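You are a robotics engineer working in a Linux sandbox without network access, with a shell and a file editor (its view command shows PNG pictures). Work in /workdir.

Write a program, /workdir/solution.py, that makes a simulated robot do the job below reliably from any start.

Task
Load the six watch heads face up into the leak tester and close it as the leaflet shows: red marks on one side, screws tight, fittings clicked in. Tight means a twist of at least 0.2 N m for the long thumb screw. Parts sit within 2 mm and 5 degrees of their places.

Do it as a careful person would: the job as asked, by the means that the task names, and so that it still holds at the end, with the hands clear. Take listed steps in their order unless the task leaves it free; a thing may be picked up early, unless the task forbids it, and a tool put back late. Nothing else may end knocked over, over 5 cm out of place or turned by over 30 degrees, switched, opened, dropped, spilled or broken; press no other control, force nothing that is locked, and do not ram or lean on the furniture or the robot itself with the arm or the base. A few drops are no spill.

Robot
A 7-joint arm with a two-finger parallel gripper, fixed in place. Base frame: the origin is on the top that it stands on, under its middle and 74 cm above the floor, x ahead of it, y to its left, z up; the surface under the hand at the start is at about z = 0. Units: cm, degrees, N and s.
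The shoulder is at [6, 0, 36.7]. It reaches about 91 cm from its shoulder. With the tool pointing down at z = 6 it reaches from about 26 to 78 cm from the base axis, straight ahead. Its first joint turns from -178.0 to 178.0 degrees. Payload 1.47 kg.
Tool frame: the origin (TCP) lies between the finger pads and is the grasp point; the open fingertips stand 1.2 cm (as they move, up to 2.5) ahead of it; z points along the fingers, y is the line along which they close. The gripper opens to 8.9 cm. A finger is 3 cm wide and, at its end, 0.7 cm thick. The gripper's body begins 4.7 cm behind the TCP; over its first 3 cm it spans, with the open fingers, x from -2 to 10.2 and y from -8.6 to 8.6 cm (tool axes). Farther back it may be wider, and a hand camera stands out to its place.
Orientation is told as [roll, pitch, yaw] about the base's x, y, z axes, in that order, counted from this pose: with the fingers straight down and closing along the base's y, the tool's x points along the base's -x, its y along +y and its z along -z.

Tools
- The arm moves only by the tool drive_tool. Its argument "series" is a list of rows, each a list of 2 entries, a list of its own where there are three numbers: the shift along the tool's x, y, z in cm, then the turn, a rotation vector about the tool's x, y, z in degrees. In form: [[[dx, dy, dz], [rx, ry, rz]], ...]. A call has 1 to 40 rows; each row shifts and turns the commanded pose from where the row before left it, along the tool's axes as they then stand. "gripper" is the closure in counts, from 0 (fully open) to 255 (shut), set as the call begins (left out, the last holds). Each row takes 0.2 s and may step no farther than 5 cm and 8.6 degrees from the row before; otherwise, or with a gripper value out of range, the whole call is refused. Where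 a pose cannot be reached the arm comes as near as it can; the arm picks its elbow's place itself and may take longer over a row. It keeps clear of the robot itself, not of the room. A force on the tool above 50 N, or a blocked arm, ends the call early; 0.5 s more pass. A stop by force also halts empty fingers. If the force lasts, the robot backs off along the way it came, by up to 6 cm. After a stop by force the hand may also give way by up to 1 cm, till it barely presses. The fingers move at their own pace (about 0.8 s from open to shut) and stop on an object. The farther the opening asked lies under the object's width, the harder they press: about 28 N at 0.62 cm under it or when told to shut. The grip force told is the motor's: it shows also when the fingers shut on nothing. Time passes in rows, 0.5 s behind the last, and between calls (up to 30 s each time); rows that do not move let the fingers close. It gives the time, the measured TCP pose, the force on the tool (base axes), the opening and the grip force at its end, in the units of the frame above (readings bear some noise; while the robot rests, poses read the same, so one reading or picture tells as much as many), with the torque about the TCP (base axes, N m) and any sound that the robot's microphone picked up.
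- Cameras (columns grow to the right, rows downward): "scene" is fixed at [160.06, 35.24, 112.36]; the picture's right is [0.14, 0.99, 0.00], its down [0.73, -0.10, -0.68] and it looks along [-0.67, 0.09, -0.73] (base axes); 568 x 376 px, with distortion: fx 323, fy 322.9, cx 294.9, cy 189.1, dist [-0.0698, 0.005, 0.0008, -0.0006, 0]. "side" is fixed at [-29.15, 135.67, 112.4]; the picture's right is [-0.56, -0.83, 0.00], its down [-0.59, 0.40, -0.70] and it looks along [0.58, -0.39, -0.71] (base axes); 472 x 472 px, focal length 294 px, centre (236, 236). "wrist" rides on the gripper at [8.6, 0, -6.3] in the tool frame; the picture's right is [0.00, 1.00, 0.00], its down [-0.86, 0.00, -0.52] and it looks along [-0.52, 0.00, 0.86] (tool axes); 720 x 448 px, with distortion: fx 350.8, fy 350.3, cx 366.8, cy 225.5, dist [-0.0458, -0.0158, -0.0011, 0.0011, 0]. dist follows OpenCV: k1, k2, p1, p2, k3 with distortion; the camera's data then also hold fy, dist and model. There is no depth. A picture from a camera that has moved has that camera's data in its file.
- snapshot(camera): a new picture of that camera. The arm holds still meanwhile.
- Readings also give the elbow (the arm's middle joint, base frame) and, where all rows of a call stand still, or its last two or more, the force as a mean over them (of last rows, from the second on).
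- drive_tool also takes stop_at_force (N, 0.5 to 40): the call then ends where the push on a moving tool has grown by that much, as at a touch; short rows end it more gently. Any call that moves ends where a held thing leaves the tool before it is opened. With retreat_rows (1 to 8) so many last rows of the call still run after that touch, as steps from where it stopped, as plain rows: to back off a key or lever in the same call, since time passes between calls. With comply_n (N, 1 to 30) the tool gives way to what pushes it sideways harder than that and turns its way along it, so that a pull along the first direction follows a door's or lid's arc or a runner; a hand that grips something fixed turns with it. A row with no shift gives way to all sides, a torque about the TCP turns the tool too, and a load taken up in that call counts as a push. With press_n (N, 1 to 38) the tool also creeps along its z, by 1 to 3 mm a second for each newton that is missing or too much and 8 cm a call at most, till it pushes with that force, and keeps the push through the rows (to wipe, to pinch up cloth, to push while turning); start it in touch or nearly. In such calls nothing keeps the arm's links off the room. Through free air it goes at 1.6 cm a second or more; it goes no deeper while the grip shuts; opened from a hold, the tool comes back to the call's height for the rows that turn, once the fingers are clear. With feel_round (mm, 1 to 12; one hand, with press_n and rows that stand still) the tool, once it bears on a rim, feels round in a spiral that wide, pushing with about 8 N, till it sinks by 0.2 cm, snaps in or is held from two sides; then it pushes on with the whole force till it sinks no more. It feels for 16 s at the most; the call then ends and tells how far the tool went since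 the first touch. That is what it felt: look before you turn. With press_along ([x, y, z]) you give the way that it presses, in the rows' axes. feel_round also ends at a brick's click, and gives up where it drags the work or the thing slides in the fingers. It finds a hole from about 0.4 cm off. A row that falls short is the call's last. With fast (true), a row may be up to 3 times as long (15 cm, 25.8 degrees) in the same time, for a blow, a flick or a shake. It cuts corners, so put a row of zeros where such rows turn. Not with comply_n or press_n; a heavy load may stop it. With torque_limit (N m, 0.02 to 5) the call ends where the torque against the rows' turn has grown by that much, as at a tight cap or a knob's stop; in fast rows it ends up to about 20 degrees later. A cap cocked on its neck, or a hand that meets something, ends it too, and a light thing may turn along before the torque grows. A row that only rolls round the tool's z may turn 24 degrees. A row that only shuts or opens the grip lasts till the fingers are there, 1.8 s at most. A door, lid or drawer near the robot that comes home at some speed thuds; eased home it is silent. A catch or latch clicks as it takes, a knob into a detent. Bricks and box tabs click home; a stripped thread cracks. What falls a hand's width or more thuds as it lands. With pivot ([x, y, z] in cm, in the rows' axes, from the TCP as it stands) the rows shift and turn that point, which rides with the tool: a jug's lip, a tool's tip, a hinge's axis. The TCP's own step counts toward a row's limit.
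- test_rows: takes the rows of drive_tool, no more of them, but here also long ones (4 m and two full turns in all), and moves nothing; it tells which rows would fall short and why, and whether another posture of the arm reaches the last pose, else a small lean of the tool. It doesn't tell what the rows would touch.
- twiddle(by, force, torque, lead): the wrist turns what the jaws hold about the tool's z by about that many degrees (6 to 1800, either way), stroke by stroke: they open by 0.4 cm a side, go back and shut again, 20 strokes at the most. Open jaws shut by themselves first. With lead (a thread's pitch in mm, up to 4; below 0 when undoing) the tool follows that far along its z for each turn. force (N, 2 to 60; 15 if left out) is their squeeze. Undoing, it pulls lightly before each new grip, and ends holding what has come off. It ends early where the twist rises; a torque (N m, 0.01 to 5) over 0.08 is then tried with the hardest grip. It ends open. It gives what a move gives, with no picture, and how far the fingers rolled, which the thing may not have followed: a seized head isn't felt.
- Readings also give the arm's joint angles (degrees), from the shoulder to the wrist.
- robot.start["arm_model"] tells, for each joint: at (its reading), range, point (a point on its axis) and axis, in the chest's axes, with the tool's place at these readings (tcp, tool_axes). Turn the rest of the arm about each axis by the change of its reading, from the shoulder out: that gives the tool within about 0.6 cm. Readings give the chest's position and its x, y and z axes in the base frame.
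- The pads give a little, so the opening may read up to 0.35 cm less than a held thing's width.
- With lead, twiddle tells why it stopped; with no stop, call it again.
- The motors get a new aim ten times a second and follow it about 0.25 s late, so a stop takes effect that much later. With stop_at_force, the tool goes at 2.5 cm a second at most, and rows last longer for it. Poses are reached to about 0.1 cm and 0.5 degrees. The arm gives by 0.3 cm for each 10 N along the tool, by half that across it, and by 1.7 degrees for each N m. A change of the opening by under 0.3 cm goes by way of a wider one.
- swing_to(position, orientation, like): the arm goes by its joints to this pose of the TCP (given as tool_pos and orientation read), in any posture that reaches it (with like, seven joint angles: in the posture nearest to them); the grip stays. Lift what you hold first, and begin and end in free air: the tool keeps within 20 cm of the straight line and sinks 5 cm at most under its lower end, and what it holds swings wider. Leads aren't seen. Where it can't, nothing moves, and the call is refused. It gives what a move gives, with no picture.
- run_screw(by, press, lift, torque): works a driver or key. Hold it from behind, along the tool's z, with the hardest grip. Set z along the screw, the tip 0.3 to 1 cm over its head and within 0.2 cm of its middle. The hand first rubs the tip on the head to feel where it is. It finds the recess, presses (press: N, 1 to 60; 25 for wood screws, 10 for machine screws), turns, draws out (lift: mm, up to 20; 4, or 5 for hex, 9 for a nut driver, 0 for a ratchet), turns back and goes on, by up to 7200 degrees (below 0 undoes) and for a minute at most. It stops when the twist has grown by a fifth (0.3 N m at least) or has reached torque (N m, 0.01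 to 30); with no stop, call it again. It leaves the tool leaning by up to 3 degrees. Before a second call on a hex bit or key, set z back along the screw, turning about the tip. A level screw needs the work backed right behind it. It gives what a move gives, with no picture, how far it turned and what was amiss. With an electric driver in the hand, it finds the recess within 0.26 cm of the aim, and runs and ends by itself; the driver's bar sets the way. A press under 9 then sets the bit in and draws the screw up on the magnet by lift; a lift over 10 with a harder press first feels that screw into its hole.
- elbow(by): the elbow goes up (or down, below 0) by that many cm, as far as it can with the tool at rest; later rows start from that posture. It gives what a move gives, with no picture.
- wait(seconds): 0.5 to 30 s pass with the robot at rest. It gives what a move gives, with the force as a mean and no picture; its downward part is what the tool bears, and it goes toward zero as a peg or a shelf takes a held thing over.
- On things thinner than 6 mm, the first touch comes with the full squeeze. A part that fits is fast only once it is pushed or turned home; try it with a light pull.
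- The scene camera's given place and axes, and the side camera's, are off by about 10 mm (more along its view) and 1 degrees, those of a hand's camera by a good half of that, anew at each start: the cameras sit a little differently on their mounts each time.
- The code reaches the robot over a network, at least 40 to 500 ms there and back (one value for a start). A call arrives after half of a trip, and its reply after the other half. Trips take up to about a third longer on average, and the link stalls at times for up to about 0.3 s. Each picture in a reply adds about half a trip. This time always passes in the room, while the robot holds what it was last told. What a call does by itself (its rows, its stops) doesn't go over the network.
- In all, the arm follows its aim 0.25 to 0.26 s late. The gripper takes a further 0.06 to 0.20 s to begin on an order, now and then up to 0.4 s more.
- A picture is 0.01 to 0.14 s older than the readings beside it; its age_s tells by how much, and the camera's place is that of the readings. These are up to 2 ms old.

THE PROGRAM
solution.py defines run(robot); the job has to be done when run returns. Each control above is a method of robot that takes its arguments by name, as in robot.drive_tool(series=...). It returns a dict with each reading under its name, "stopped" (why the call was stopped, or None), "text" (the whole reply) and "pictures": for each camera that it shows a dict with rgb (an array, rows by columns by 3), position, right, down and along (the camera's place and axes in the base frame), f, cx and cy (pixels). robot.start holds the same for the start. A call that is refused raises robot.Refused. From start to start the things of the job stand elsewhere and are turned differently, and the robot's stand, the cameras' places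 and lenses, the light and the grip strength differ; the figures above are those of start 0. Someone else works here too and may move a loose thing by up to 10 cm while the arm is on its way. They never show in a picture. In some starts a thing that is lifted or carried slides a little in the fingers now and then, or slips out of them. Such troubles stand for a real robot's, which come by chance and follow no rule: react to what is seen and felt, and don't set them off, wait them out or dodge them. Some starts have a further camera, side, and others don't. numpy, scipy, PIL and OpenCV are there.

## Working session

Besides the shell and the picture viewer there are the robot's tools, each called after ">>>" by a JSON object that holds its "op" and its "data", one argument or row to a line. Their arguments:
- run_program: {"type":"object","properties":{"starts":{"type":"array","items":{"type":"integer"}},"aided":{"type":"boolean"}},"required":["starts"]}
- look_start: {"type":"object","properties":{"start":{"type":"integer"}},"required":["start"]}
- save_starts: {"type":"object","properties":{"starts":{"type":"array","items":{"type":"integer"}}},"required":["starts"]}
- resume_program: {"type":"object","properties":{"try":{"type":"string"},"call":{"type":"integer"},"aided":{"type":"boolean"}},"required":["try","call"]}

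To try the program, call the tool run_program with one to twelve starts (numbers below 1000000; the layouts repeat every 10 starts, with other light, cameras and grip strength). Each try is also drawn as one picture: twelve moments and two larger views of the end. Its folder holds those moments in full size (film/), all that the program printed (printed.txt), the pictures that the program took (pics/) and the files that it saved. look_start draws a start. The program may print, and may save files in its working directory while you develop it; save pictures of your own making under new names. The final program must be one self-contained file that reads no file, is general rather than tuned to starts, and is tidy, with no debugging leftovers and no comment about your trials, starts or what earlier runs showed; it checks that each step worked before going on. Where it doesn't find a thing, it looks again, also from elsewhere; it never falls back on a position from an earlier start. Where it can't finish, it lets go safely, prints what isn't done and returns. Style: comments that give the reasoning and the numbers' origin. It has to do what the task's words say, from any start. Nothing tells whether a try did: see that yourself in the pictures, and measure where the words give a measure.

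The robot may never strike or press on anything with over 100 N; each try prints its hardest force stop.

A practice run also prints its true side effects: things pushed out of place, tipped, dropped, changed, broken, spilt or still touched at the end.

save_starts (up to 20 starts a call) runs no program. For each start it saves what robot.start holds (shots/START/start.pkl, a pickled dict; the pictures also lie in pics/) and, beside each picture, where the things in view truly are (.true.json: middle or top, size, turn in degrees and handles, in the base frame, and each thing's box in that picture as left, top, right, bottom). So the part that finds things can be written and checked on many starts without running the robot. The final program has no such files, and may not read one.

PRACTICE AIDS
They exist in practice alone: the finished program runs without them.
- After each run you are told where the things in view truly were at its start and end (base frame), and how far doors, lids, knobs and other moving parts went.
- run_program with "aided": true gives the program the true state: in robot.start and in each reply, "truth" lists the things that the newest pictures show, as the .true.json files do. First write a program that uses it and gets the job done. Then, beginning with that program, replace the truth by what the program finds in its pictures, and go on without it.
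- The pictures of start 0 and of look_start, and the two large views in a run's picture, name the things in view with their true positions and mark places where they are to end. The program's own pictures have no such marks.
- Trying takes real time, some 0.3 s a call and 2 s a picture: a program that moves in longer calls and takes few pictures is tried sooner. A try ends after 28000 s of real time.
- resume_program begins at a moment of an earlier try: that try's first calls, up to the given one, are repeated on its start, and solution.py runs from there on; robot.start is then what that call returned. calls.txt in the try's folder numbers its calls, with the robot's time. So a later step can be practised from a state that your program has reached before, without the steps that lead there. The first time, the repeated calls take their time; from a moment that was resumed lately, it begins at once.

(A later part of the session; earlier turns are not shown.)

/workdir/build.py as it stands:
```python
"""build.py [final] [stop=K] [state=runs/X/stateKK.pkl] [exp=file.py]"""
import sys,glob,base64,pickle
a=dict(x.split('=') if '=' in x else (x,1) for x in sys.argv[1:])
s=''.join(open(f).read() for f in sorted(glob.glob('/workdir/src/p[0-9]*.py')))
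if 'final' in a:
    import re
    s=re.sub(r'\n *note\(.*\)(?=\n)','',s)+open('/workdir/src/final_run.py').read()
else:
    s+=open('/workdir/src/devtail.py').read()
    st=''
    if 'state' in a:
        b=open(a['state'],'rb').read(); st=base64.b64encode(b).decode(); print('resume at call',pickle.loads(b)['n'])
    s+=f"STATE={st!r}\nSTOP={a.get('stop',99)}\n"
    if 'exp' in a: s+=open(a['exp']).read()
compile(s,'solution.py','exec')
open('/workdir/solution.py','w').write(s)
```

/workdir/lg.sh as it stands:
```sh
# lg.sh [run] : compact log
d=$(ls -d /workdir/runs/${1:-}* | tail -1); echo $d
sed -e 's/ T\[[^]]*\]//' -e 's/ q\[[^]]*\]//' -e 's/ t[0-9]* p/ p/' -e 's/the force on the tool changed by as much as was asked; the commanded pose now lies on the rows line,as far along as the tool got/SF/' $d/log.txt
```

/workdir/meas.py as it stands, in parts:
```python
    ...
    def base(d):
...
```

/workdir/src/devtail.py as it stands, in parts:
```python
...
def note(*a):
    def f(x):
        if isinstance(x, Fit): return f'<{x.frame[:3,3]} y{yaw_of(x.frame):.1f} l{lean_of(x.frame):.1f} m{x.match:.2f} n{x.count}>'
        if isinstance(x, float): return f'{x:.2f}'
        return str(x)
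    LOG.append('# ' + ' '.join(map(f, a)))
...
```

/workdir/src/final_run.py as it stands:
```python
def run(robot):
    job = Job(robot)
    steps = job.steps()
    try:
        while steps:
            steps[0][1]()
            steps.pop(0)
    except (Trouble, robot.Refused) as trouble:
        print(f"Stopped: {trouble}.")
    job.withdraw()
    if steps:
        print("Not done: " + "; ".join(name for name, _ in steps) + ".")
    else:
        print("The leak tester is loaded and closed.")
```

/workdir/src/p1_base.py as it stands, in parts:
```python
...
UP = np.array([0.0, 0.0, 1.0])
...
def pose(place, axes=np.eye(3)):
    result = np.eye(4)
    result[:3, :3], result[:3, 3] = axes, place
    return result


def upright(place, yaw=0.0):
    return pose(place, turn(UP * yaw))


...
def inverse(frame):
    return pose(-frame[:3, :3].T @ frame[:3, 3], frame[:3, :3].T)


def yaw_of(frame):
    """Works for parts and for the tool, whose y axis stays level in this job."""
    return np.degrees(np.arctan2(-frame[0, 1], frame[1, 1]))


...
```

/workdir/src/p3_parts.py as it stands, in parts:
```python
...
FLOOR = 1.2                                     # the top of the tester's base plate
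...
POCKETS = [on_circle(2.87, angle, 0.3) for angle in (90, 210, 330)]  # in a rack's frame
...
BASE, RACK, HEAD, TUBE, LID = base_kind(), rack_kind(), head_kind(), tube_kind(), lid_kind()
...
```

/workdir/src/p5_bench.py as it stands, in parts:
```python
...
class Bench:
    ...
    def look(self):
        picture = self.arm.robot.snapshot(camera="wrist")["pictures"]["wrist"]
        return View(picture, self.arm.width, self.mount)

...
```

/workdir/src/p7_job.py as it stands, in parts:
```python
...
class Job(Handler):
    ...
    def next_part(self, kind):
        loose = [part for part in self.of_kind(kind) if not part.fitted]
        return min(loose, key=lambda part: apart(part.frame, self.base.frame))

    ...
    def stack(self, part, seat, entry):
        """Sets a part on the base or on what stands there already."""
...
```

>>> {"op": "run_program", "data": {
  "starts": [22,28,29,30,31,33,34,35,36,37]
}}

```text
start 22: the program ran to its end; ended at 56 s after 30 calls; force stops 0; side effects: none; picture: runs/020_start22/film.png
truly, at the start (base frame, cm): round watch rack middle [0.7, -46.5, 1.8], turned 1.0 degrees; round watch rack middle [15.1, -46.3, 1.8], turned 1.0 degrees; clear chamber tube middle [15.9, -31.7, 3.1], turned 1.0 degrees; blue chamber lid middle [0.3, -31.9, 2.2], turned 1.0 degrees; sealed watch head middle [51.7, -50.8, 1.5], turned 68.0 degrees; sealed watch head middle [59.2, -51.1, 1.5], turned 91.0 degrees; sealed watch head middle [66.7, -51.4, 1.5], turned 114.0 degrees; sealed watch head middle [52.0, -43.8, 1.5], turned 137.0 degrees; sealed watch head middle [59.5, -44.1, 1.5], turned 160.0 degrees; sealed watch head middle [67.0, -44.4, 1.5], turned -177.0 degrees; long thumb screw middle [51.8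, -29.0, 4.4], turned -2.0 degrees; long thumb screw middle [57.4, -29.3, 4.4], turned -2.0 degrees; long thumb screw middle [63.0, -29.5, 4.4], turned -2.0 degrees; long thumb screw middle [68.6, -29.8, 4.4], turned -2.0 degrees; pressure gauge middle [59.9, -36.4, 2.4], turned -2.0 degrees; red bleed valve middle [52.4, -36.1, 2.3], turned -2.0 degrees
truly, at the end (base frame, cm): round watch rack middle [0.7, -46.5, 1.8], turned 1.0 degrees; round watch rack middle [15.1, -46.3, 1.8], turned 1.0 degrees; clear chamber tube middle [15.9, -31.7, 3.1], turned 1.0 degrees; blue chamber lid middle [0.3, -31.9, 2.2], turned 1.0 degrees; sealed watch head middle [51.7, -50.8, 1.5], turned 68.0 degrees; sealed watch head middle [59.2, -51.1, 1.5], turned 91.0 degrees; sealed watch head middle [66.7, -51.4, 1.5], turned 114.0 degrees; sealed watch head middle [52.0, -43.8, 1.5], turned 137.0 degrees; sealed watch head middle [59.5, -44.1, 1.5], turned 160.0 degrees; sealed watch head middle [67.0, -44.4, 1.5], turned -177.0 degrees; long thumb screw middle [51.8, -29.0, 4.4], turned -2.0 degrees; long thumb screw middle [57.4, -29.3, 4.4], turned -2.0 degrees; long thumb screw middle [63.0, -29.5, 4.4], turned -2.0 degrees; long thumb screw middle [68.6, -29.8, 4.4], turned -2.0 degrees; pressure gauge middle [59.9, -36.4, 2.4], turned -2.0 degrees; black hand pump middle [67.4, -36.7, 4.8], turned -2.0 degrees

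start 28: the program ran to its end; ended at 62 s after 33 calls; force stops 0; side effects: none; picture: runs/020_start28/film.png
truly, at the start (base frame, cm): round watch rack middle [86.4, 3.3, 1.8], turned -179.0 degrees; round watch rack middle [72.0, 3.1, 1.8], turned -179.0 degrees; clear chamber tube middle [71.2, -11.5, 3.1], turned -179.0 degrees; blue chamber lid middle [86.8, -11.3, 2.2], turned -179.0 degrees; sealed watch head middle [34.1, 6.5, 1.5], turned -105.0 degrees; sealed watch head middle [26.6, 5.9, 1.5], turned -82.0 degrees; sealed watch head middle [19.2, 5.3, 1.5], turned -59.0 degrees; sealed watch head middle [34.7, -0.4, 1.5], turned -36.0 degrees; sealed watch head middle [27.2, -1.1, 1.5], turned -13.0 degrees; sealed watch head middle [19.7, -1.7, 1.5], turned 10.0 degrees; long thumb screw middle [36.8, -15.0, 4.4], turned -175.0 degrees; long thumb screw middle [31.2, -15.5, 4.4], turned -175.0 degrees; long thumb screw middle [25.6, -15.9, 4.4], turned -175.0 degrees; long thumb screw middle [20.1, -16.4, 4.4], turned -175.0 degrees; pressure gauge middle [27.9, -8.7, 2.4], turned -175.0 degrees; red bleed valve middle [35.3, -8.1, 2.3], turned -175.0 degrees
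truly, at the end (base frame, cm): round watch rack middle [86.4, 3.3, 1.8], turned -179.0 degrees; round watch rack middle [72.0, 3.1, 1.8], turned -179.0 degrees; clear chamber tube middle [71.2, -11.5, 3.1], turned -179.0 degrees; blue chamber lid middle [86.8, -11.3, 2.2], turned -179.0 degrees; sealed watch head middle [34.1, 6.5, 1.5], turned -105.0 degrees; sealed watch head middle [26.6, 5.9, 1.5], turned -82.0 degrees; sealed watch head middle [19.2, 5.3, 1.5], turned -59.0 degrees; sealed watch head middle [34.7, -0.4, 1.5], turned -36.0 degrees; sealed watch head middle [27.2, -1.1, 1.5], turned -13.0 degrees; sealed watch head middle [19.7, -1.7, 1.5], turned 10.0 degrees; long thumb screw middle [36.8, -15.0, 4.4], turned -175.0 degrees; long thumb screw middle [31.2, -15.5, 4.4], turned -175.0 degrees; long thumb screw middle [25.6, -15.9, 4.4], turned -175.0 degrees; long thumb screw middle [20.1, -16.4, 4.4], turned -175.0 degrees; pressure gauge middle [27.9, -8.7, 2.4], turned -175.0 degrees; black hand pump middle [20.4, -9.4, 4.8], turned -175.0 degrees

start 29: the program ran to its end; ended at 58 s after 34 calls; force stops 0; side effects: none; picture: runs/020_start29/film.png
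truly, at the start (base frame, cm): round watch rack middle [83.6, 2.0, 1.8], turned -170.0 degrees; round watch rack middle [69.4, -0.6, 1.8], turned -170.0 degrees; clear chamber tube middle [71.0, -15.1, 3.1], turned -170.0 degrees; blue chamber lid middle [86.4, -12.3, 2.2], turned -170.0 degrees; sealed watch head middle [36.1, 6.7, 1.5], turned -110.0 degrees; sealed watch head middle [28.6, 6.7, 1.5], turned -87.0 degrees; sealed watch head middle [21.1, 6.6, 1.5], turned -64.0 degrees; sealed watch head middle [36.2, -0.3, 1.5], turned -41.0 degrees; sealed watch head middle [28.7, -0.3, 1.5], turned -18.0 degrees; sealed watch head middle [21.2, -0.4, 1.5], turned 5.0 degrees; long thumb screw middle [37.1, -15.0, 4.4], turned -180.0 degrees; pressure gauge middle [28.7, -8.0, 2.4], turned -180.0 degrees; red bleed valve middle [36.2, -8.0, 2.3], turned -180.0 degrees; black hand pump middle [21.2, -8.1, 4.8], turned -180.0 degrees; leak tester base middle [51.0, -9.0, 1.2], turned 180.0 degrees; leak tester leaflet middle [48.3, -38.0, 13.3], turned -176.0 degrees
truly, at the end (base frame, cm): round watch rack middle [83.6, 2.0, 1.8], turned -170.0 degrees; round watch rack middle [69.4, -0.6, 1.8], turned -170.0 degrees; clear chamber tube middle [71.0, -15.1, 3.1], turned -170.0 degrees; blue chamber lid middle [86.4, -12.3, 2.2], turned -170.0 degrees; sealed watch head middle [36.1, 6.7, 1.5], turned -110.0 degrees; sealed watch head middle [28.6, 6.7, 1.5], turned -87.0 degrees; sealed watch head middle [21.1, 6.6, 1.5], turned -64.0 degrees; sealed watch head middle [36.2, -0.3, 1.5], turned -41.0 degrees; sealed watch head middle [28.7, -0.3, 1.5], turned -18.0 degrees; sealed watch head middle [21.2, -0.4, 1.5], turned 5.0 degrees; long thumb screw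 middle [37.1, -15.0, 4.4], turned -180.0 degrees; long thumb screw middle [31.5, -15.0, 4.4], turned -180.0 degrees; pressure gauge middle [28.7, -8.0, 2.4], turned -180.0 degrees; black hand pump middle [21.2, -8.1, 4.8], turned -180.0 degrees; chamber parts board middle [77.9, -7.0, 0.3], turned -170.0 degrees; leak tester base middle [51.0, -9.0, 1.2], turned 180.0 degrees

start 30: the program ran to its end; ended at 54 s after 32 calls; force stops 0; side effects: none; picture: runs/020_start30/film.png
truly, at the start (base frame, cm): round watch rack middle [86.5, 3.1, 1.8], turned 178.0 degrees; round watch rack middle [72.1, 3.6, 1.8], turned 178.0 degrees; clear chamber tube middle [70.5, -10.9, 3.1], turned 178.0 degrees; blue chamber lid middle [86.1, -11.5, 2.2], turned 178.0 degrees; sealed watch head middle [35.6, 5.9, 1.5], turned -109.0 degrees; sealed watch head middle [28.1, 5.8, 1.5], turned -86.0 degrees; sealed watch head middle [20.6, 5.7, 1.5], turned -63.0 degrees; sealed watch head middle [35.7, -1.1, 1.5], turned -40.0 degrees; sealed watch head middle [28.2, -1.2, 1.5], turned -17.0 degrees; sealed watch head middle [20.7, -1.3, 1.5], turned 6.0 degrees; long thumb screw middle [36.7, -15.8, 4.4], turned -179.0 degrees; long thumb screw middle [31.1, -15.9, 4.4], turned -179.0 degrees; long thumb screw middle [25.5, -16.0, 4.4], turned -179.0 degrees; long thumb screw middle [19.9, -16.0, 4.4], turned -179.0 degrees; pressure gauge middle [28.3, -8.9, 2.4], turned -179.0 degrees; red bleed valve middle [35.8, -8.8, 2.3], turned -179.0 degrees
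truly, at the end (base frame, cm): round watch rack middle [86.5, 3.1, 1.8], turned 178.0 degrees; round watch rack middle [72.1, 3.6, 1.8], turned 178.0 degrees; clear chamber tube middle [70.5, -10.9, 3.1], turned 178.0 degrees; blue chamber lid middle [86.1, -11.5, 2.2], turned 178.0 degrees; sealed watch head middle [35.6, 5.9, 1.5], turned -109.0 degrees; sealed watch head middle [28.1, 5.8, 1.5], turned -86.0 degrees; sealed watch head middle [20.6, 5.7, 1.5], turned -63.0 degrees; sealed watch head middle [35.7, -1.1, 1.5], turned -40.0 degrees; sealed watch head middle [28.2, -1.2, 1.5], turned -17.0 degrees; sealed watch head middle [20.7, -1.3, 1.5], turned 6.0 degrees; long thumb screw middle [36.7, -15.8, 4.4], turned -179.0 degrees; long thumb screw middle [31.1, -15.9, 4.4], turned -179.0 degrees; long thumb screw middle [25.5, -16.0, 4.4], turned -179.0 degrees; long thumb screw middle [19.9, -16.0, 4.4], turned -179.0 degrees; pressure gauge middle [28.3, -8.9, 2.4], turned -179.0 degrees; black hand pump middle [20.8, -9.0, 4.8], turned -179.0 degrees

start 31: the program ran to its end; ended at 59 s after 31 calls; force stops 0; side effects: none; picture: runs/020_start31/film.png
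truly, at the start (base frame, cm): round watch rack middle [-1.4, -47.3, 1.8], turned -6.0 degrees; round watch rack middle [13.0, -48.7, 1.8], turned -6.0 degrees; clear chamber tube middle [15.4, -34.3, 3.1], turned -6.0 degrees; blue chamber lid middle [-0.1, -32.8, 2.2], turned -6.0 degrees; sealed watch head middle [51.6, -51.1, 1.5], turned 67.0 degrees; sealed watch head middle [59.1, -51.4, 1.5], turned 90.0 degrees; sealed watch head middle [66.6, -51.8, 1.5], turned 113.0 degrees; sealed watch head middle [52.0, -44.1, 1.5], turned 136.0 degrees; sealed watch head middle [59.5, -44.4, 1.5], turned 159.0 degrees; sealed watch head middle [66.9, -44.8, 1.5], turned -178.0 degrees; long thumb screw middle [51.8, -29.3, 4.4], turned -3.0 degrees; long thumb screw middle [57.4, -29.6, 4.4], turned -3.0 degrees; long thumb screw middle [63.0, -29.9, 4.4], turned -3.0 degrees; long thumb screw middle [68.6, -30.2, 4.4], turned -3.0 degrees; pressure gauge middle [59.8, -36.8, 2.4], turned -3.0 degrees; red bleed valve middle [52.3, -36.4, 2.3], turned -3.0 degrees
truly, at the end (base frame, cm): round watch rack middle [-1.4, -47.3, 1.8], turned -6.0 degrees; round watch rack middle [13.0, -48.7, 1.8], turned -6.0 degrees; clear chamber tube middle [15.4, -34.3, 3.1], turned -6.0 degrees; blue chamber lid middle [-0.1, -32.8, 2.2], turned -6.0 degrees; sealed watch head middle [51.6, -51.1, 1.5], turned 67.0 degrees; sealed watch head middle [59.1, -51.4, 1.5], turned 90.0 degrees; sealed watch head middle [66.6, -51.8, 1.5], turned 113.0 degrees; sealed watch head middle [52.0, -44.1, 1.5], turned 136.0 degrees; sealed watch head middle [59.5, -44.4, 1.5], turned 159.0 degrees; sealed watch head middle [66.9, -44.8, 1.5], turned -178.0 degrees; long thumb screw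 middle [51.8, -29.3, 4.4], turned -3.0 degrees; long thumb screw middle [57.4, -29.6, 4.4], turned -3.0 degrees; long thumb screw middle [63.0, -29.9, 4.4], turned -3.0 degrees; long thumb screw middle [68.6, -30.2, 4.4], turned -3.0 degrees; pressure gauge middle [59.8, -36.8, 2.4], turned -3.0 degrees; red bleed valve middle [52.3, -36.4, 2.3], turned -3.0 degrees

start 33: the program ran to its end; ended at 51 s after 33 calls; force stops 0; side effects: none; picture: runs/020_start33/film.png
truly, at the start (base frame, cm): round watch rack middle [86.7, 3.6, 1.8], turned 179.0 degrees; round watch rack middle [72.3, 3.9, 1.8], turned 179.0 degrees; clear chamber tube middle [71.0, -10.6, 3.1], turned 179.0 degrees; blue chamber lid middle [86.6, -11.0, 2.2], turned 179.0 degrees; sealed watch head middle [35.0, 5.2, 1.5], turned -110.0 degrees; sealed watch head middle [27.5, 5.2, 1.5], turned -87.0 degrees; sealed watch head middle [20.0, 5.2, 1.5], turned -64.0 degrees; sealed watch head middle [35.0, -1.8, 1.5], turned -41.0 degrees; sealed watch head middle [27.5, -1.8, 1.5], turned -18.0 degrees; sealed watch head middle [20.0, -1.8, 1.5], turned 5.0 degrees; long thumb screw middle [35.9, -16.5, 4.4], turned -180.0 degrees; long thumb screw middle [30.3, -16.5, 4.4], turned -180.0 degrees; pressure gauge middle [27.5, -9.5, 2.4], turned -180.0 degrees; red bleed valve middle [35.0, -9.5, 2.3], turned -180.0 degrees; black hand pump middle [20.0, -9.5, 4.8], turned -180.0 degrees; leak tester base middle [51.0, -9.0, 1.2], turned 180.0 degrees
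truly, at the end (base frame, cm): round watch rack middle [86.7, 3.6, 1.8], turned 179.0 degrees; round watch rack middle [72.3, 3.9, 1.8], turned 179.0 degrees; clear chamber tube middle [71.0, -10.6, 3.1], turned 179.0 degrees; blue chamber lid middle [86.6, -11.0, 2.2], turned 179.0 degrees; sealed watch head middle [35.0, 5.2, 1.5], turned -110.0 degrees; sealed watch head middle [27.5, 5.2, 1.5], turned -87.0 degrees; sealed watch head middle [20.0, 5.2, 1.5], turned -64.0 degrees; sealed watch head middle [35.0, -1.8, 1.5], turned -41.0 degrees; sealed watch head middle [27.5, -1.8, 1.5], turned -18.0 degrees; sealed watch head middle [20.0, -1.8, 1.5], turned 5.0 degrees; long thumb screw middle [35.9, -16.5, 4.4], turned -180.0 degrees; pressure gauge middle [27.5, -9.5, 2.4], turned -180.0 degrees; black hand pump middle [20.0, -9.5, 4.8], turned -180.0 degrees; chamber parts board middle [79.3, -4.0, 0.3], turned 179.0 degrees; leak tester base middle [51.0, -9.0, 1.2], turned 180.0 degrees; leak tester leaflet middle [56.3, -37.4, 13.3], turned 170.0 degrees

start 34: the program ran to its end; ended at 56 s after 33 calls; force stops 0; side effects: none; picture: runs/020_start34/film.png
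truly, at the start (base frame, cm): round watch rack middle [87.1, 0.7, 1.8], turned 179.0 degrees; round watch rack middle [72.7, 0.8, 1.8], turned 179.0 degrees; clear chamber tube middle [71.6, -13.8, 3.1], turned 179.0 degrees; blue chamber lid middle [87.2, -13.9, 2.2], turned 179.0 degrees; sealed watch head middle [35.4, 6.2, 1.5], turned -114.0 degrees; sealed watch head middle [27.9, 6.7, 1.5], turned -91.0 degrees; sealed watch head middle [20.4, 7.2, 1.5], turned -68.0 degrees; sealed watch head middle [34.9, -0.8, 1.5], turned -45.0 degrees; sealed watch head middle [27.4, -0.3, 1.5], turned -22.0 degrees; sealed watch head middle [19.9, 0.2, 1.5], turned 1.0 degrees; long thumb screw middle [34.9, -15.5, 4.4], turned 176.0 degrees; long thumb screw middle [29.3, -15.1, 4.4], turned 176.0 degrees; pressure gauge middle [26.9, -8.0, 2.4], turned 176.0 degrees; red bleed valve middle [34.4, -8.4, 2.3], turned 176.0 degrees; black hand pump middle [19.5, -7.5, 4.8], turned 176.0 degrees; leak tester base middle [51.0, -9.0, 1.2], turned 180.0 degrees
truly, at the end (base frame, cm): round watch rack middle [87.1, 0.7, 1.8], turned 179.0 degrees; round watch rack middle [72.7, 0.8, 1.8], turned 179.0 degrees; clear chamber tube middle [71.6, -13.8, 3.1], turned 179.0 degrees; blue chamber lid middle [87.2, -13.9, 2.2], turned 179.0 degrees; sealed watch head middle [35.4, 6.2, 1.5], turned -114.0 degrees; sealed watch head middle [27.9, 6.7, 1.5], turned -91.0 degrees; sealed watch head middle [20.4, 7.2, 1.5], turned -68.0 degrees; sealed watch head middle [34.9, -0.8, 1.5], turned -45.0 degrees; sealed watch head middle [27.4, -0.3, 1.5], turned -22.0 degrees; sealed watch head middle [19.9, 0.2, 1.5], turned 1.0 degrees; pressure gauge middle [26.9, -8.0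, 2.4], turned 176.0 degrees; black hand pump middle [19.5, -7.5, 4.8], turned 176.0 degrees; chamber parts board middle [79.9, -7.0, 0.3], turned 179.0 degrees; leak tester base middle [51.0, -9.0, 1.2], turned 180.0 degrees; leak tester leaflet middle [52.7, -39.6, 13.3], turned -171.0 degrees

start 35: the program ran to its end; ended at 65 s after 33 calls; force stops 0; side effects: none; picture: runs/020_start35/film.png
truly, at the start (base frame, cm): round watch rack middle [45.8, -61.4, 1.8], turned 93.0 degrees; round watch rack middle [45.1, -47.0, 1.8], turned 93.0 degrees; clear chamber tube middle [30.5, -46.7, 3.1], turned 93.0 degrees; blue chamber lid middle [31.2, -62.3, 2.2], turned 93.0 degrees; sealed watch head middle [51.8, -8.9, 1.5], turned 162.0 degrees; sealed watch head middle [51.5, -1.4, 1.5], turned -175.0 degrees; sealed watch head middle [51.2, 6.1, 1.5], turned -152.0 degrees; sealed watch head middle [44.8, -9.2, 1.5], turned -129.0 degrees; sealed watch head middle [44.5, -1.7, 1.5], turned -106.0 degrees; sealed watch head middle [44.2, 5.8, 1.5], turned -83.0 degrees; pressure gauge middle [36.8, -2.1, 2.4], turned 92.0 degrees; red bleed valve middle [37.1, -9.6, 2.3], turned 92.0 degrees; black hand pump middle [36.5, 5.4, 4.8], turned 92.0 degrees; fittings board middle [41.3, -1.9, 3.2], turned 92.0 degrees; leak tester base middle [36.0, -26.0, 1.2], turned 90.0 degrees; yellow lead middle [27.3, 18.2, 0.2]
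truly, at the end (base frame, cm): round watch rack middle [45.8, -61.4, 1.8], turned 93.0 degrees; round watch rack middle [45.1, -47.0, 1.8], turned 93.0 degrees; clear chamber tube middle [30.5, -46.7, 3.1], turned 93.0 degrees; blue chamber lid middle [31.2, -62.3, 2.2], turned 93.0 degrees; sealed watch head middle [51.8, -8.9, 1.5], turned 162.0 degrees; sealed watch head middle [51.5, -1.4, 1.5], turned -175.0 degrees; sealed watch head middle [51.2, 6.1, 1.5], turned -152.0 degrees; sealed watch head middle [44.8, -9.2, 1.5], turned -129.0 degrees; sealed watch head middle [44.5, -1.7, 1.5], turned -106.0 degrees; sealed watch head middle [44.2, 5.8, 1.5], turned -83.0 degrees; pressure gauge middle [36.8, -2.1, 2.4], turned 92.0 degrees; red bleed valve middle [37.1, -9.6, 2.3], turned 92.0 degrees; black hand pump middle [36.5, 5.4, 4.8], turned 92.0 degrees; chamber parts board middle [37.7, -54.6, 0.3], turned 93.0 degrees; leak tester base middle [36.0, -26.0, 1.2], turned 90.0 degrees; leak tester leaflet middle [6.6, -39.7, 13.3], turned 84.0 degrees

start 36: the program ran to its end; ended at 48 s after 29 calls; force stops 0; side effects: none; picture: runs/020_start36/film.png
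truly, at the start (base frame, cm): round watch rack middle [84.9, 1.5, 1.8], turned -178.0 degrees; round watch rack middle [70.5, 1.0, 1.8], turned -178.0 degrees; clear chamber tube middle [70.0, -13.6, 3.1], turned -178.0 degrees; blue chamber lid middle [85.6, -13.1, 2.2], turned -178.0 degrees; sealed watch head middle [35.0, 5.2, 1.5], turned -110.0 degrees; sealed watch head middle [27.5, 5.2, 1.5], turned -87.0 degrees; sealed watch head middle [20.0, 5.2, 1.5], turned -64.0 degrees; sealed watch head middle [35.0, -1.8, 1.5], turned -41.0 degrees; sealed watch head middle [27.5, -1.8, 1.5], turned -18.0 degrees; sealed watch head middle [20.0, -1.8, 1.5], turned 5.0 degrees; long thumb screw middle [35.9, -16.5, 4.4], turned -180.0 degrees; pressure gauge middle [27.5, -9.5, 2.4], turned -180.0 degrees; red bleed valve middle [35.0, -9.5, 2.3], turned -180.0 degrees; black hand pump middle [20.0, -9.5, 4.8], turned -180.0 degrees; leak tester base middle [51.0, -9.0, 1.2], turned 180.0 degrees; leak tester leaflet middle [50.6, -39.6, 13.3], turned 166.0 degrees
truly, at the end (base frame, cm): round watch rack middle [84.9, 1.5, 1.8], turned -178.0 degrees; round watch rack middle [70.5, 1.0, 1.8], turned -178.0 degrees; clear chamber tube middle [70.0, -13.6, 3.1], turned -178.0 degrees; blue chamber lid middle [85.6, -13.1, 2.2], turned -178.0 degrees; sealed watch head middle [35.0, 5.2, 1.5], turned -110.0 degrees; sealed watch head middle [27.5, 5.2, 1.5], turned -87.0 degrees; sealed watch head middle [20.0, 5.2, 1.5], turned -64.0 degrees; sealed watch head middle [35.0, -1.8, 1.5], turned -41.0 degrees; sealed watch head middle [27.5, -1.8, 1.5], turned -18.0 degrees; sealed watch head middle [20.0, -1.8, 1.5], turned 5.0 degrees; long thumb screw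 middle [35.9, -16.5, 4.4], turned -180.0 degrees; pressure gauge middle [27.5, -9.5, 2.4], turned -180.0 degrees; black hand pump middle [20.0, -9.5, 4.8], turned -180.0 degrees; chamber parts board middle [78.0, -6.5, 0.3], turned -178.0 degrees; leak tester base middle [51.0, -9.0, 1.2], turned 180.0 degrees; leak tester leaflet middle [50.6, -39.6, 13.3], turned 166.0 degrees

start 37: the program ran to its end; ended at 60 s after 33 calls; force stops 0; side effects: none; picture: runs/020_start37/film.png
truly, at the start (base frame, cm): round watch rack middle [76.0, -9.8, 1.8], turned 139.0 degrees; round watch rack middle [65.1, -0.4, 1.8], turned 139.0 degrees; clear chamber tube middle [54.8, -10.8, 3.1], turned 139.0 degrees; blue chamber lid middle [66.6, -21.0, 2.2], turned 139.0 degrees; sealed watch head middle [40.7, 31.8, 1.5], turned -155.0 degrees; sealed watch head middle [35.4, 37.1, 1.5], turned -132.0 degrees; sealed watch head middle [30.1, 42.4, 1.5], turned -109.0 degrees; sealed watch head middle [35.7, 26.9, 1.5], turned -86.0 degrees; sealed watch head middle [30.4, 32.2, 1.5], turned -63.0 degrees; sealed watch head middle [25.1, 37.5, 1.5], turned -40.0 degrees; long thumb screw middle [26.0, 15.8, 4.4], turned 135.0 degrees; long thumb screw middle [22.0, 19.8, 4.4], turned 135.0 degrees; long thumb screw middle [18.0, 23.8, 4.4], turned 135.0 degrees; long thumb screw middle [14.1, 27.7, 4.4], turned 135.0 degrees; pressure gauge middle [25.0, 26.7, 2.4], turned 135.0 degrees; red bleed valve middle [30.3, 21.4, 2.3], turned 135.0 degrees
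truly, at the end (base frame, cm): round watch rack middle [76.0, -9.8, 1.8], turned 139.0 degrees; round watch rack middle [65.1, -0.4, 1.8], turned 139.0 degrees; clear chamber tube middle [54.8, -10.8, 3.1], turned 139.0 degrees; blue chamber lid middle [66.6, -21.0, 2.2], turned 139.0 degrees; sealed watch head middle [40.7, 31.8, 1.5], turned -155.0 degrees; sealed watch head middle [35.4, 37.1, 1.5], turned -132.0 degrees; sealed watch head middle [30.1, 42.4, 1.5], turned -109.0 degrees; sealed watch head middle [35.7, 26.9, 1.5], turned -86.0 degrees; sealed watch head middle [30.4, 32.2, 1.5], turned -63.0 degrees; sealed watch head middle [25.1, 37.5, 1.5], turned -40.0 degrees; long thumb screw middle [26.0, 15.8, 4.4], turned 135.0 degrees; long thumb screw middle [22.0, 19.8, 4.4], turned 135.0 degrees; long thumb screw middle [18.0, 23.8, 4.4], turned 135.0 degrees; long thumb screw middle [14.1, 27.7, 4.4], turned 135.0 degrees; pressure gauge middle [25.0, 26.7, 2.4], turned 135.0 degrees; red bleed valve middle [30.3, 21.4, 2.3], turned 135.0 degrees
```

```bash
cd /workdir; for d in runs/020_*; do echo "== $d"; grep -E 'glimpse|calibrated|survey|hunt|UNTW|Trouble|Error' $d/log.txt | cut -c1-170; done
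```

```text
== runs/020_start22
# glimpse <[ 34.72 -35.91   0.09] y0.0 l0.0 m0.91 n226>
# glimpse <[ 34.62 -36.4   -0.18] y-0.2 l0.0 m0.97 n332>
# calibrated <[ 33.98 -36.04   0.  ] y0.1 l0.0 m0.97 n1882>
# survey watch rack 0.90 0.88
# survey watch head 0.92 0.92 0.92 0.92 0.90 0.80
# survey chamber tube 0.85
# survey lid 0.79
# survey thumb screw 0.85 0.84 0.84 0.79
# survey hand pump 0.81
# survey bleed valve 0.68
# survey pressure gauge 0.86
== runs/020_start28
# glimpse <[50.65 -8.48 -0.06] y180.0 l0.0 m0.96 n262>
# glimpse <[51.02 -8.44 -0.16] y179.8 l0.0 m0.96 n331> <[ 72.81 -11.27  -0.19] y-91.4 l0.0 m0.33 n199>
# calibrated <[50.95 -9.03  0.  ] y-179.9 l0.0 m0.97 n1887>
# survey watch rack 0.89 0.87
# survey watch head 0.91 0.89 0.89 0.89 0.86 0.80
# survey chamber tube 0.81
# survey lid 0.89
# survey thumb screw 0.84 0.83 0.83 0.81
# survey hand pump 0.85
# survey bleed valve 0.80
# survey pressure gauge 0.73
== runs/020_start29
# glimpse <[51.13 -9.08 -0.2 ] y179.9 l0.0 m0.94 n330> <[84.38  1.56 -0.9 ] y-76.1 l0.0 m0.41 n88>
# glimpse <[51.12 -9.07 -0.21] y179.9 l0.0 m0.95 n331> <[ 72.6  -15.71   0.26] y91.7 l0.0 m0.33 n170>
# calibrated <[51.01 -8.96  0.  ] y179.9 l0.0 m0.97 n1870>
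# survey watch rack 0.88 0.88
# survey watch head 0.91 0.90 0.90 0.88 0.88 0.83
# survey chamber tube 0.86
# survey lid 0.90
# survey thumb screw 0.84 0.83 0.83 0.83
# survey hand pump 0.85
# survey bleed valve 0.75
# survey pressure gauge 0.75
== runs/020_start30
# glimpse <[51.34 -9.04 -1.46] y179.8 l0.0 m0.94 n331>
# glimpse <[51.32 -8.99 -1.43] y179.9 l0.0 m0.95 n331> <[ 72.26 -11.17  -0.66] y-92.7 l0.0 m0.36 n215>
# calibrated <[51.07 -9.    0.  ] y-179.8 l0.0 m0.95 n1860>
# survey watch rack 0.88 0.87
# survey watch head 0.88 0.86 0.86 0.83 0.81 0.76
# survey chamber tube 0.87
# survey lid 0.89
# survey thumb screw 0.84 0.83 0.83 0.82
# survey hand pump 0.85
# survey bleed valve 0.82
# survey pressure gauge 0.77
== runs/020_start31
# glimpse <[ 34.42 -35.38   0.12] y0.5 l0.0 m0.99 n235> <[ 16.03 -32.51   0.19] y-171.1 l0.0 m0.28 n304>
# glimpse <[ 34.23 -35.34  -0.23] y0.6 l0.0 m0.94 n332> <[ 13.6  -33.55  -0.05] y-94.9 l0.0 m0.35 n216>
# calibrated <[ 33.98 -36.     0.  ] y0.2 l0.0 m0.97 n1871>
# survey watch rack 0.89 0.88
# survey watch head 0.93 0.93 0.93 0.93 0.88 0.79
# survey chamber tube 0.77
# survey lid 0.84
# survey thumb screw 0.85 0.84 0.84 0.82
# survey hand pump 0.84
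# survey bleed valve 0.68
# survey pressure gauge 0.86
== runs/020_start33
# glimpse <[50.91 -9.55 -1.09] y-179.4 l0.0 m0.98 n332>
# glimpse <[50.91 -9.54 -1.05] y-179.5 l0.0 m0.98 n331>
# calibrated <[51.05 -8.99  0.  ] y-179.8 l0.0 m0.97 n1873>
# survey watch rack 0.88 0.87
# survey watch head 0.93 0.93 0.93 0.91 0.90 0.86
# survey chamber tube 0.85
# survey lid 0.89
# survey thumb screw 0.84 0.84 0.83 0.83
# survey hand pump 0.87
# survey bleed valve 0.77
# survey pressure gauge 0.79
== runs/020_start34
# glimpse <[51.86 -9.17  0.84] y-179.7 l0.0 m0.97 n304> <[75.23  0.6  -3.01] y-86.8 l0.0 m0.30 n208>
# glimpse <[51.68 -9.37  0.8 ] y-179.6 l0.0 m0.95 n331> <[ 74.45 -14.55  -0.42] y-91.0 l0.0 m0.30 n171>
# calibrated <[51.03 -9.02  0.  ] y179.7 l0.0 m0.96 n1872>
# survey watch rack 0.88 0.87
# survey watch head 0.93 0.89 0.88 0.88 0.87 0.85
# survey chamber tube 0.83
# survey lid 0.93
# survey thumb screw 0.84 0.84 0.83 0.83
# survey hand pump 0.81
# survey bleed valve 0.81
# survey pressure gauge 0.73
== runs/020_start35
# glimpse <[ 35.24 -25.52  -0.62] y90.2 l0.0 m0.97 n200>
# glimpse <[ 35.58 -25.18  -0.53] y90.2 l0.0 m1.00 n280>
# calibrated <[ 35.98 -26.     0.  ] y90.2 l0.0 m0.98 n1803>
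# survey watch rack 0.86 0.82
# survey watch head 0.93 0.93 0.93 0.93 0.93 0.89
# survey chamber tube 0.74
# survey lid 0.91
# survey thumb screw 0.85 0.84 0.84 0.81
# survey hand pump 0.88
# survey bleed valve 0.63
# survey pressure gauge 0.80
== runs/020_start36
# glimpse <[51.56 -9.23  0.29] y179.9 l0.0 m0.94 n332> <[ 72.05 -14.12   0.53] y-91.4 l0.0 m0.31 n201>
# glimpse <[51.57 -9.23  0.29] y-180.0 l0.0 m0.94 n331> <[ 72.   -14.22   0.61] y86.9 l0.0 m0.31 n200>
# calibrated <[51.06 -9.    0.  ] y-179.8 l0.0 m0.97 n1867>
# survey watch rack 0.87 0.87
# survey watch head 0.86 0.85 0.85 0.78 0.75 0.73
# survey chamber tube 0.82
# survey lid 0.89
# survey thumb screw 0.84 0.83 0.83 0.82
# survey hand pump 0.86
# survey bleed valve 0.81
# survey pressure gauge 0.74
== runs/020_start37
# glimpse <[43.01  6.45 -0.02] y135.1 l0.0 m0.97 n305> <[ 75.5  -10.89  -0.2 ] y150.9 l0.0 m0.17 n261>
# glimpse <[42.82  6.65 -0.18] y134.8 l0.0 m0.96 n280>
# calibrated <[43.79  7.1   0.  ] y135.0 l0.0 m0.96 n1839>
# survey watch rack 0.87 0.87
# survey watch head 0.92 0.90 0.89 0.89 0.89 0.86
# survey chamber tube 0.79
# survey lid 0.83
# survey thumb screw 0.86 0.85 0.85 0.84
# survey hand pump 0.86
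# survey bleed valve 0.84
# survey pressure gauge 0.73
```

```bash
cd /workdir; cat > e4.py <<'E'
def experiment(job):
    job.base.frame = upright(job.base.frame[:3, 3] + (2.0, 3.5, 0), yaw_of(job.base.frame) + 12)
    note('=== STEP exp')
    rack = job.stack(job.next_part(RACK), pose(UP * FLOOR), 0.7)
    note('rack at', rack.frame[:3, 3], yaw_of(rack.frame), 'base', job.base.frame[:3, 3], yaw_of(job.base.frame))
    seats = [inverse(job.base.frame) @ rack.frame @ pose(pocket) for pocket in POCKETS]
    shift = upright(job.base.frame[:3, 3] + (-3.0, 1.5, 0), yaw_of(job.base.frame) - 9) @ inverse(job.base.frame)
    for p in (job.base, rack): p.frame = shift @ p.frame
    job.stack(job.next_part(HEAD), seats[0], 0.3)
    note('rack at', rack.frame[:3, 3], yaw_of(rack.frame), 'base', job.base.frame[:3, 3], yaw_of(job.base.frame))
    job.look()
E
python3 build.py stop=2 state=runs/020_start36/state02.pkl exp=e4.py
```

```text
resume at call 29
```

>>> {"op": "resume_program", "data": {
  "try": "020_start36",
  "call": 29,
  "aided": true
}}

```text
start 36: the program ran to its end; ended at 190 s after 99 calls; force stops 0; side effects: none; picture: runs/021_start36/film.png
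truly, at the start (base frame, cm): round watch rack middle [84.9, 1.5, 1.8], turned -178.0 degrees; round watch rack middle [70.5, 1.0, 1.8], turned -178.0 degrees; clear chamber tube middle [70.0, -13.6, 3.1], turned -178.0 degrees; blue chamber lid middle [85.6, -13.1, 2.2], turned -178.0 degrees; sealed watch head middle [35.0, 5.2, 1.5], turned -110.0 degrees; sealed watch head middle [27.5, 5.2, 1.5], turned -87.0 degrees; sealed watch head middle [20.0, 5.2, 1.5], turned -64.0 degrees; sealed watch head middle [35.0, -1.8, 1.5], turned -41.0 degrees; sealed watch head middle [27.5, -1.8, 1.5], turned -18.0 degrees; sealed watch head middle [20.0, -1.8, 1.5], turned 5.0 degrees; long thumb screw middle [35.9, -16.5, 4.4], turned -180.0 degrees; pressure gauge middle [27.5, -9.5, 2.4], turned -180.0 degrees; red bleed valve middle [35.0, -9.5, 2.3], turned -180.0 degrees; black hand pump middle [20.0, -9.5, 4.8], turned -180.0 degrees; leak tester base middle [51.0, -9.0, 1.2], turned 180.0 degrees; leak tester leaflet middle [50.6, -39.6, 13.3], turned 166.0 degrees
truly, at the end (base frame, cm): round watch rack middle [84.9, 1.5, 1.8], turned -178.0 degrees; round watch rack middle [51.0, -9.0, 2.4], turned -180.0 degrees; clear chamber tube middle [70.0, -13.6, 3.1], turned -178.0 degrees; blue chamber lid middle [85.6, -13.1, 2.2], turned -178.0 degrees; sealed watch head middle [35.0, 5.2, 1.5], turned -110.0 degrees; sealed watch head middle [27.5, 5.2, 1.5], turned -87.0 degrees; sealed watch head middle [20.0, 5.2, 1.5], turned -64.0 degrees; sealed watch head middle [48.5, -7.5, 2.0], turned -50.0 degrees; sealed watch head middle [27.5, -1.8, 1.5], turned -18.0 degrees; sealed watch head middle [20.0, -1.8, 1.5], turned 5.0 degrees; long thumb screw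 middle [30.3, -16.5, 4.4], turned -180.0 degrees; long thumb screw middle [24.7, -16.5, 4.4], turned -180.0 degrees; long thumb screw middle [19.1, -16.5, 4.4], turned -180.0 degrees; pressure gauge middle [27.5, -9.5, 2.4], turned -180.0 degrees; red bleed valve middle [35.0, -9.5, 2.3], turned -180.0 degrees; black hand pump middle [20.0, -9.5, 4.8], turned -180.0 degrees
```

```bash
cd /workdir; sh lg.sh 021 | grep '^#' | cut -c1-200
```

```text
# === STEP exp
# plan watch rack 4.15
#T round watch rack [84.9, 1.5, 1.8] yaw -178.0 tilt 0 z [0.6, 3.0]
#T round watch rack [70.5, 1.0, 1.8] yaw -178.0 tilt 0 z [0.6, 3.0]
#T clear chamber tube [70.0, -13.6, 3.1] yaw -178.0 tilt 0 z [0.6, 5.6]
#T blue chamber lid [85.6, -13.1, 2.2] yaw -178.0 tilt 0 z [0.6, 3.8]
#T sealed watch head [35.0, 5.2, 1.5] yaw -110.0 tilt 0 z [1.0, 2.1]
#T sealed watch head [27.5, 5.2, 1.5] yaw -87.0 tilt 0 z [1.0, 2.1]
#T sealed watch head [20.0, 5.2, 1.5] yaw -64.0 tilt 0 z [1.0, 2.1]
#T sealed watch head [35.0, -1.8, 1.5] yaw -41.0 tilt 0 z [1.0, 2.1]
#T sealed watch head [27.5, -1.8, 1.5] yaw -18.0 tilt 0 z [1.0, 2.1]
#T sealed watch head [20.0, -1.8, 1.5] yaw 5.0 tilt 0 z [1.0, 2.1]
#T pressure gauge [27.5, -9.5, 2.4] yaw -180.0 tilt 0 z [0.8, 4.0]
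#T red bleed valve [35.0, -9.5, 2.3] yaw -180.0 tilt 0 z [0.8, 3.7]
#T black hand pump [20.0, -9.5, 4.8] yaw -180.0 tilt 0 z [0.8, 8.7]
#T chamber parts board [78.0, -6.5, 0.3] yaw -178.0 tilt 0 z [0.0, 0.6]
#T leak tester base [51.0, -9.0, 1.2] yaw 180.0 tilt 0 z [0.0, 2.4]
#T fittings board [27.5, -5.0, 3.2] yaw -180.0 tilt 0 z [0.0, 6.3]
# spot watch rack <[70.54  1.03  0.6 ] y62.0 l0.0 m0.94 n202> [-0.01  0.04  0.  ]
#T round watch rack [53.0, -5.5, 4.6] yaw -168.0 tilt 0 z [3.3, 5.8]
# held <[53.12 -5.48  3.42] y72.8 l0.0 m0.93 n130> [ 0.04 -0.    0.04] [-0.1   0.02 -0.61]
# spot tester base <[53.02 -5.46  0.  ] y-166.5 l0.0 m0.06 n177> [-0.05  0.05  0.  ]
# spot tester base <[52.91 -5.67  0.  ] y-164.7 l0.0 m0.10 n178> [-0.16 -0.17  0.  ]
# LOST tester base
#T round watch rack [70.5, 1.2, 3.7] yaw -178.0 tilt 0 z [2.5, 4.9]
#T leak tester leaflet [50.6, -39.6, 13.3] yaw 166.0 tilt 0 z [0.0, 26.5]
# held <[70.54  1.18  2.51] y62.3 l0.0 m0.88 n130> [-0.   -0.01 -0.01] [-0.15 -0.11 -0.15]
# sink [-0.03 -0.02  0.8 ]
# sink [0.   0.01 0.  ]
#T long thumb screw [35.9, -16.5, 4.4] yaw -180.0 tilt 0 z [0.8, 7.9]
#T long thumb screw [30.3, -16.5, 4.4] yaw -180.0 tilt 0 z [0.8, 7.9]
#T long thumb screw [24.7, -16.5, 4.4] yaw -180.0 tilt 0 z [0.8, 7.9]
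#T long thumb screw [19.1, -16.5, 4.4] yaw -180.0 tilt 0 z [0.8, 7.9]
# hunt tester base [53.06 -5.5   0.  ] <[51.07 -9.01 -0.  ] y-179.9 l0.1 m0.98 n587> <[51.07 -9.01 -0.  ] y-179.9 l0.1 m0.98 n587>
# closer <[51.05 -9.    0.  ] y-179.8 l0.2 m0.97 n636>
# plan watch rack 4.15
# spot watch rack <[70.62  1.05  0.6 ] y62.0 l0.0 m0.93 n201> [0.08 0.02 0.  ]
#T round watch rack [51.1, -8.9, 4.6] yaw -180.0 tilt 0 z [3.4, 5.8]
# held <[51.19 -8.87  3.43] y60.6 l0.0 m0.91 n129> [ 0.05 -0.    0.03] [-0.02 -0.05 -0.51]
# spot tester base <[51.04 -9.    0.  ] y-179.8 l0.0 m0.99 n174> [-0.01  0.    0.  ]
# sink [ 0.04 -0.01  1.06]
# sink [0.01 0.04 0.32]
# sink [0.   0.05 0.05]
#T round watch rack [51.0, -9.0, 2.4] yaw -180.0 tilt 0 z [1.2, 3.6]
# spot tester base <[51.05 -9.01  0.  ] y-179.8 l0.0 m0.98 n308> [-0. -0.  0.]
# spot watch rack <[51.07 -8.97  1.17] y60.3 l0.0 m0.83 n202> [ 0.01  0.03 -0.03]
# spot watch rack <[51.08 -8.98  1.2 ] y60.3 l0.0 m0.84 n202> [0.03 0.03 0.  ]
# rack at [51.08 -8.98  1.2 ] 60.28 base [51.05 -9.01  0.  ] -179.77
# plan watch head 5.91
# spot watch head <[35.07 -1.79  1.05] y-0.0 l0.0 m1.00 n142> [ 0.02 -0.01  0.  ]
#T sealed watch head [45.8, -5.6, 3.8] yaw -60.0 tilt 0 z [3.2, 4.3]
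# held <[45.94 -5.57  3.32] y-18.9 l0.0 m0.90 n122> [ 0.04 -0.    0.01] [ 0. -0. -0.]
# spot tester base <[48.08 -7.47  0.  ] y167.7 l0.0 m0.05 n184> [0.03 0.03 0.  ]
# spot tester base <[48.7  -7.76  0.  ] y167.6 l0.0 m0.06 n158> [ 0.65 -0.26  0.  ]
# LOST tester base
#T sealed watch head [35.0, -1.8, 3.5] yaw -41.0 tilt 0 z [3.0, 4.1]
# held <[35.05 -1.76  2.99] y-0.0 l0.0 m0.93 n124> [ 0.07 -0.   -0.06] [ 0. -0. -0.]
# sink [-0.    0.02  0.8 ]
# sink [ 0.04  0.05 -0.04]
# hunt tester base [48.05 -7.51  0.  ] <[51.05 -8.99 -0.01] y-179.8 l0.1 m0.94 n639> <[51.05 -8.99 -0.01] y-179.8 l0.1 m0.94 n639>
# closer <[51.05 -8.98  0.  ] y-179.8 l0.3 m0.98 n554>
# plan watch head 5.90
# spot watch head <[35.22 -1.77  1.05] y-0.0 l0.0 m1.00 n142> [0.15 0.02 0.  ]
#T sealed watch head [48.6, -7.5, 3.9] yaw -50.0 tilt 0 z [3.3, 4.4]
# held <[48.63 -7.49  3.33] y-9.4 l0.0 m1.00 n126> [ 0.11  0.   -0.03] [-0.  0. -0.]
# spot tester base <[51.04 -8.98  0.  ] y-179.8 l0.0 m0.98 n178> [-0.01 -0.    0.  ]
# sink [ 0.   -0.04  0.65]
# sink [0.04 0.07 0.01]
#T sealed watch head [48.5, -7.5, 2.0] yaw -50.0 tilt 0 z [1.5, 2.6]
# spot tester base <[51.05 -8.98  0.  ] y-179.8 l0.0 m0.97 n251> [0.01 0.   0.  ]
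# spot watch head <[48.57 -7.51  1.46] y-9.7 l0.4 m0.98 n131> [-0.02  0.02 -0.04]
# rack at [51.08 -8.96  1.2 ] 60.25 base [51.05 -8.98  0.  ] -179.83
```

```bash
cd /workdir; for d in runs/019_* runs/018_* runs/017_*; do echo == $d; grep -E 'TURNED' $d/log.txt | cut -c1-150; done; grep -E ' twidd' runs/019_start27/log.txt | tail -8 | sed -e 's/ q\[[^]]*\]//' | cut -c1-420
```

```text
== runs/019_start22
# TURNED 1900.00  1.75
# TURNED 2233.00 the twist at the wrist rose to the torque asked for 1.74
# TURNED 222.00 the twist at the wrist rose to the torque asked for 1.68
# TURNED 2173.00 the twist at the wrist rose to the torque asked for 1.66
# TURNED 2183.00 the twist at the wrist rose to the torque asked for 1.72
# TURNED 1.00 the twist at the wrist rose to the torque asked for 1.72
# TURNED 8.00 the twist at the wrist rose to the torque asked for 1.65
# TURNED 2.00 the twist at the wrist rose to the torque asked for 1.66
== runs/019_start23
# TURNED 1900.00  1.76
# TURNED 2223.00 the twist at the wrist rose to the torque asked for 1.63
# TURNED 194.00 the twist at the wrist rose to the torque asked for 1.69
# TURNED 2180.00 the twist at the wrist rose to the torque asked for 1.75
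# TURNED 2414.00 the twist at the wrist rose to the torque asked for 1.74
# TURNED 63.00 the twist at the wrist rose to the torque asked for 1.65
# TURNED 2.00 the twist at the wrist rose to the torque asked for 1.70
# TURNED 1.00 the twist at the wrist rose to the torque asked for 1.77
== runs/019_start24
# TURNED 1900.00  1.72
# TURNED 2224.00 the twist at the wrist rose to the torque asked for 1.70
# TURNED 203.00 it turns too hard, or the strokes slip, at about 0.28 N m 1.67
# TURNED 2.00 the twist at the wrist rose to the torque asked for 1.70
# TURNED 2184.00 the twist at the wrist rose to the torque asked for 1.76
# TURNED 2173.00 the twist at the wrist rose to the torque asked for 1.73
# TURNED 1.00 the twist at the wrist rose to the torque asked for 1.65
# TURNED 2.00 the twist at the wrist rose to the torque asked for 1.72
# TURNED 1 the twist at the wrist rose to the torque asked for 1.66
== runs/019_start27
# TURNED 1900.00  1.81
# TURNED 2208.00 the twist at the wrist rose to the torque asked for 1.67
# TURNED 271.00 the twist at the wrist rose to the torque asked for 1.75
# TURNED 2184.00 the twist at the wrist rose to the torque asked for 1.63
# TURNED 2134.00 the twist at the wrist rose to the torque asked for 1.74
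# TURNED 210.00 the twist at the wrist rose to the torque asked for 1.72
# TURNED 2.00 the twist at the wrist rose to the torque asked for 1.77
# TURNED 1.00 the twist at the wrist rose to the torque asked for 1.64
== runs/018_start20
== runs/018_start21
== runs/018_start22
== runs/018_start23
== runs/018_start24
== runs/018_start25
== runs/018_start26
== runs/018_start27
== runs/017_start3
368 twidd {by: 1800.0,lead: 1.0,torque: 0.3} t941 p[43.85,14.68,10.19] o[-0.5,-0.2,0.0] F[0.4,0.0,1.1] T[0.0,0.01,-0.03] w3.84 fingers rolled: 900.0 | strokes: 6
369 twidd {by: 900.0,lead: 1.0,torque: 0.3} t974 p[43.89,14.66,10.17] o[0.3,0.1,158.0] F[0.4,0.3,-0.1] T[0.01,0.0,0.0] w3.84 fingers rolled: 184.0 | strokes: 4 | stopped: the twist at the wrist rose to the torque asked for
379 twidd {by: 1800,lead: 1.0,torque: 0.3} t1046 p[43.78,-0.61,10.51] o[0.3,0.0,-21.5] F[1.1,0.7,0.3] T[0.01,-0.04,0.0] w3.84 fingers rolled: 1100.0 | strokes: 7
380 twidd {by: 1800.0,lead: 1.0,torque: 0.3} t1106 p[43.79,-0.58,10.29] o[-0.6,0.2,-22.1] F[0.4,-0.5,0.2] T[0.01,-0.01,0.02] w3.84 fingers rolled: 900.0 | strokes: 6
381 twidd {by: 900.0,lead: 1.0,torque: 0.3} t1130 p[43.74,-0.61,10.25] o[0.1,0.4,38.1] F[0.6,-0.6,0.4] T[-0.03,-0.02,0.03] w3.84 fingers rolled: 134.0 | strokes: 3 | stopped: the twist at the wrist rose to the torque asked for
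391 twidd {by: 1800,lead: 1.0,torque: 0.3} t1177 p[51.37,7.0,10.13] o[0.1,0.3,156.3] F[0.5,0.5,-0.1] T[0.03,0.0,-0.01] w3.85 fingers rolled: 210.0 | strokes: 5 | stopped: the twist at the wrist rose to the torque asked for
401 twidd {by: 1800,lead: 1.0,torque: 0.3} t1198 p[36.3,7.07,10.22] o[-0.1,-0.1,-175.1] F[0.0,-1.2,0.3] T[-0.02,0.03,-0.01] w3.85 fingers rolled: 2.0 | strokes: 2 | stopped: the twist at the wrist rose to the torque asked for
411 twidd {by: 1800,lead: 1.0,torque: 0.3} t1219 p[43.83,14.64,10.06] o[0.0,0.3,-160.1] F[0.1,0.4,0.2] T[0.01,0.0,-0.05] w3.83 fingers rolled: 1.0 | strokes: 2 | stopped: the twist at the wrist rose to the torque asked for
```

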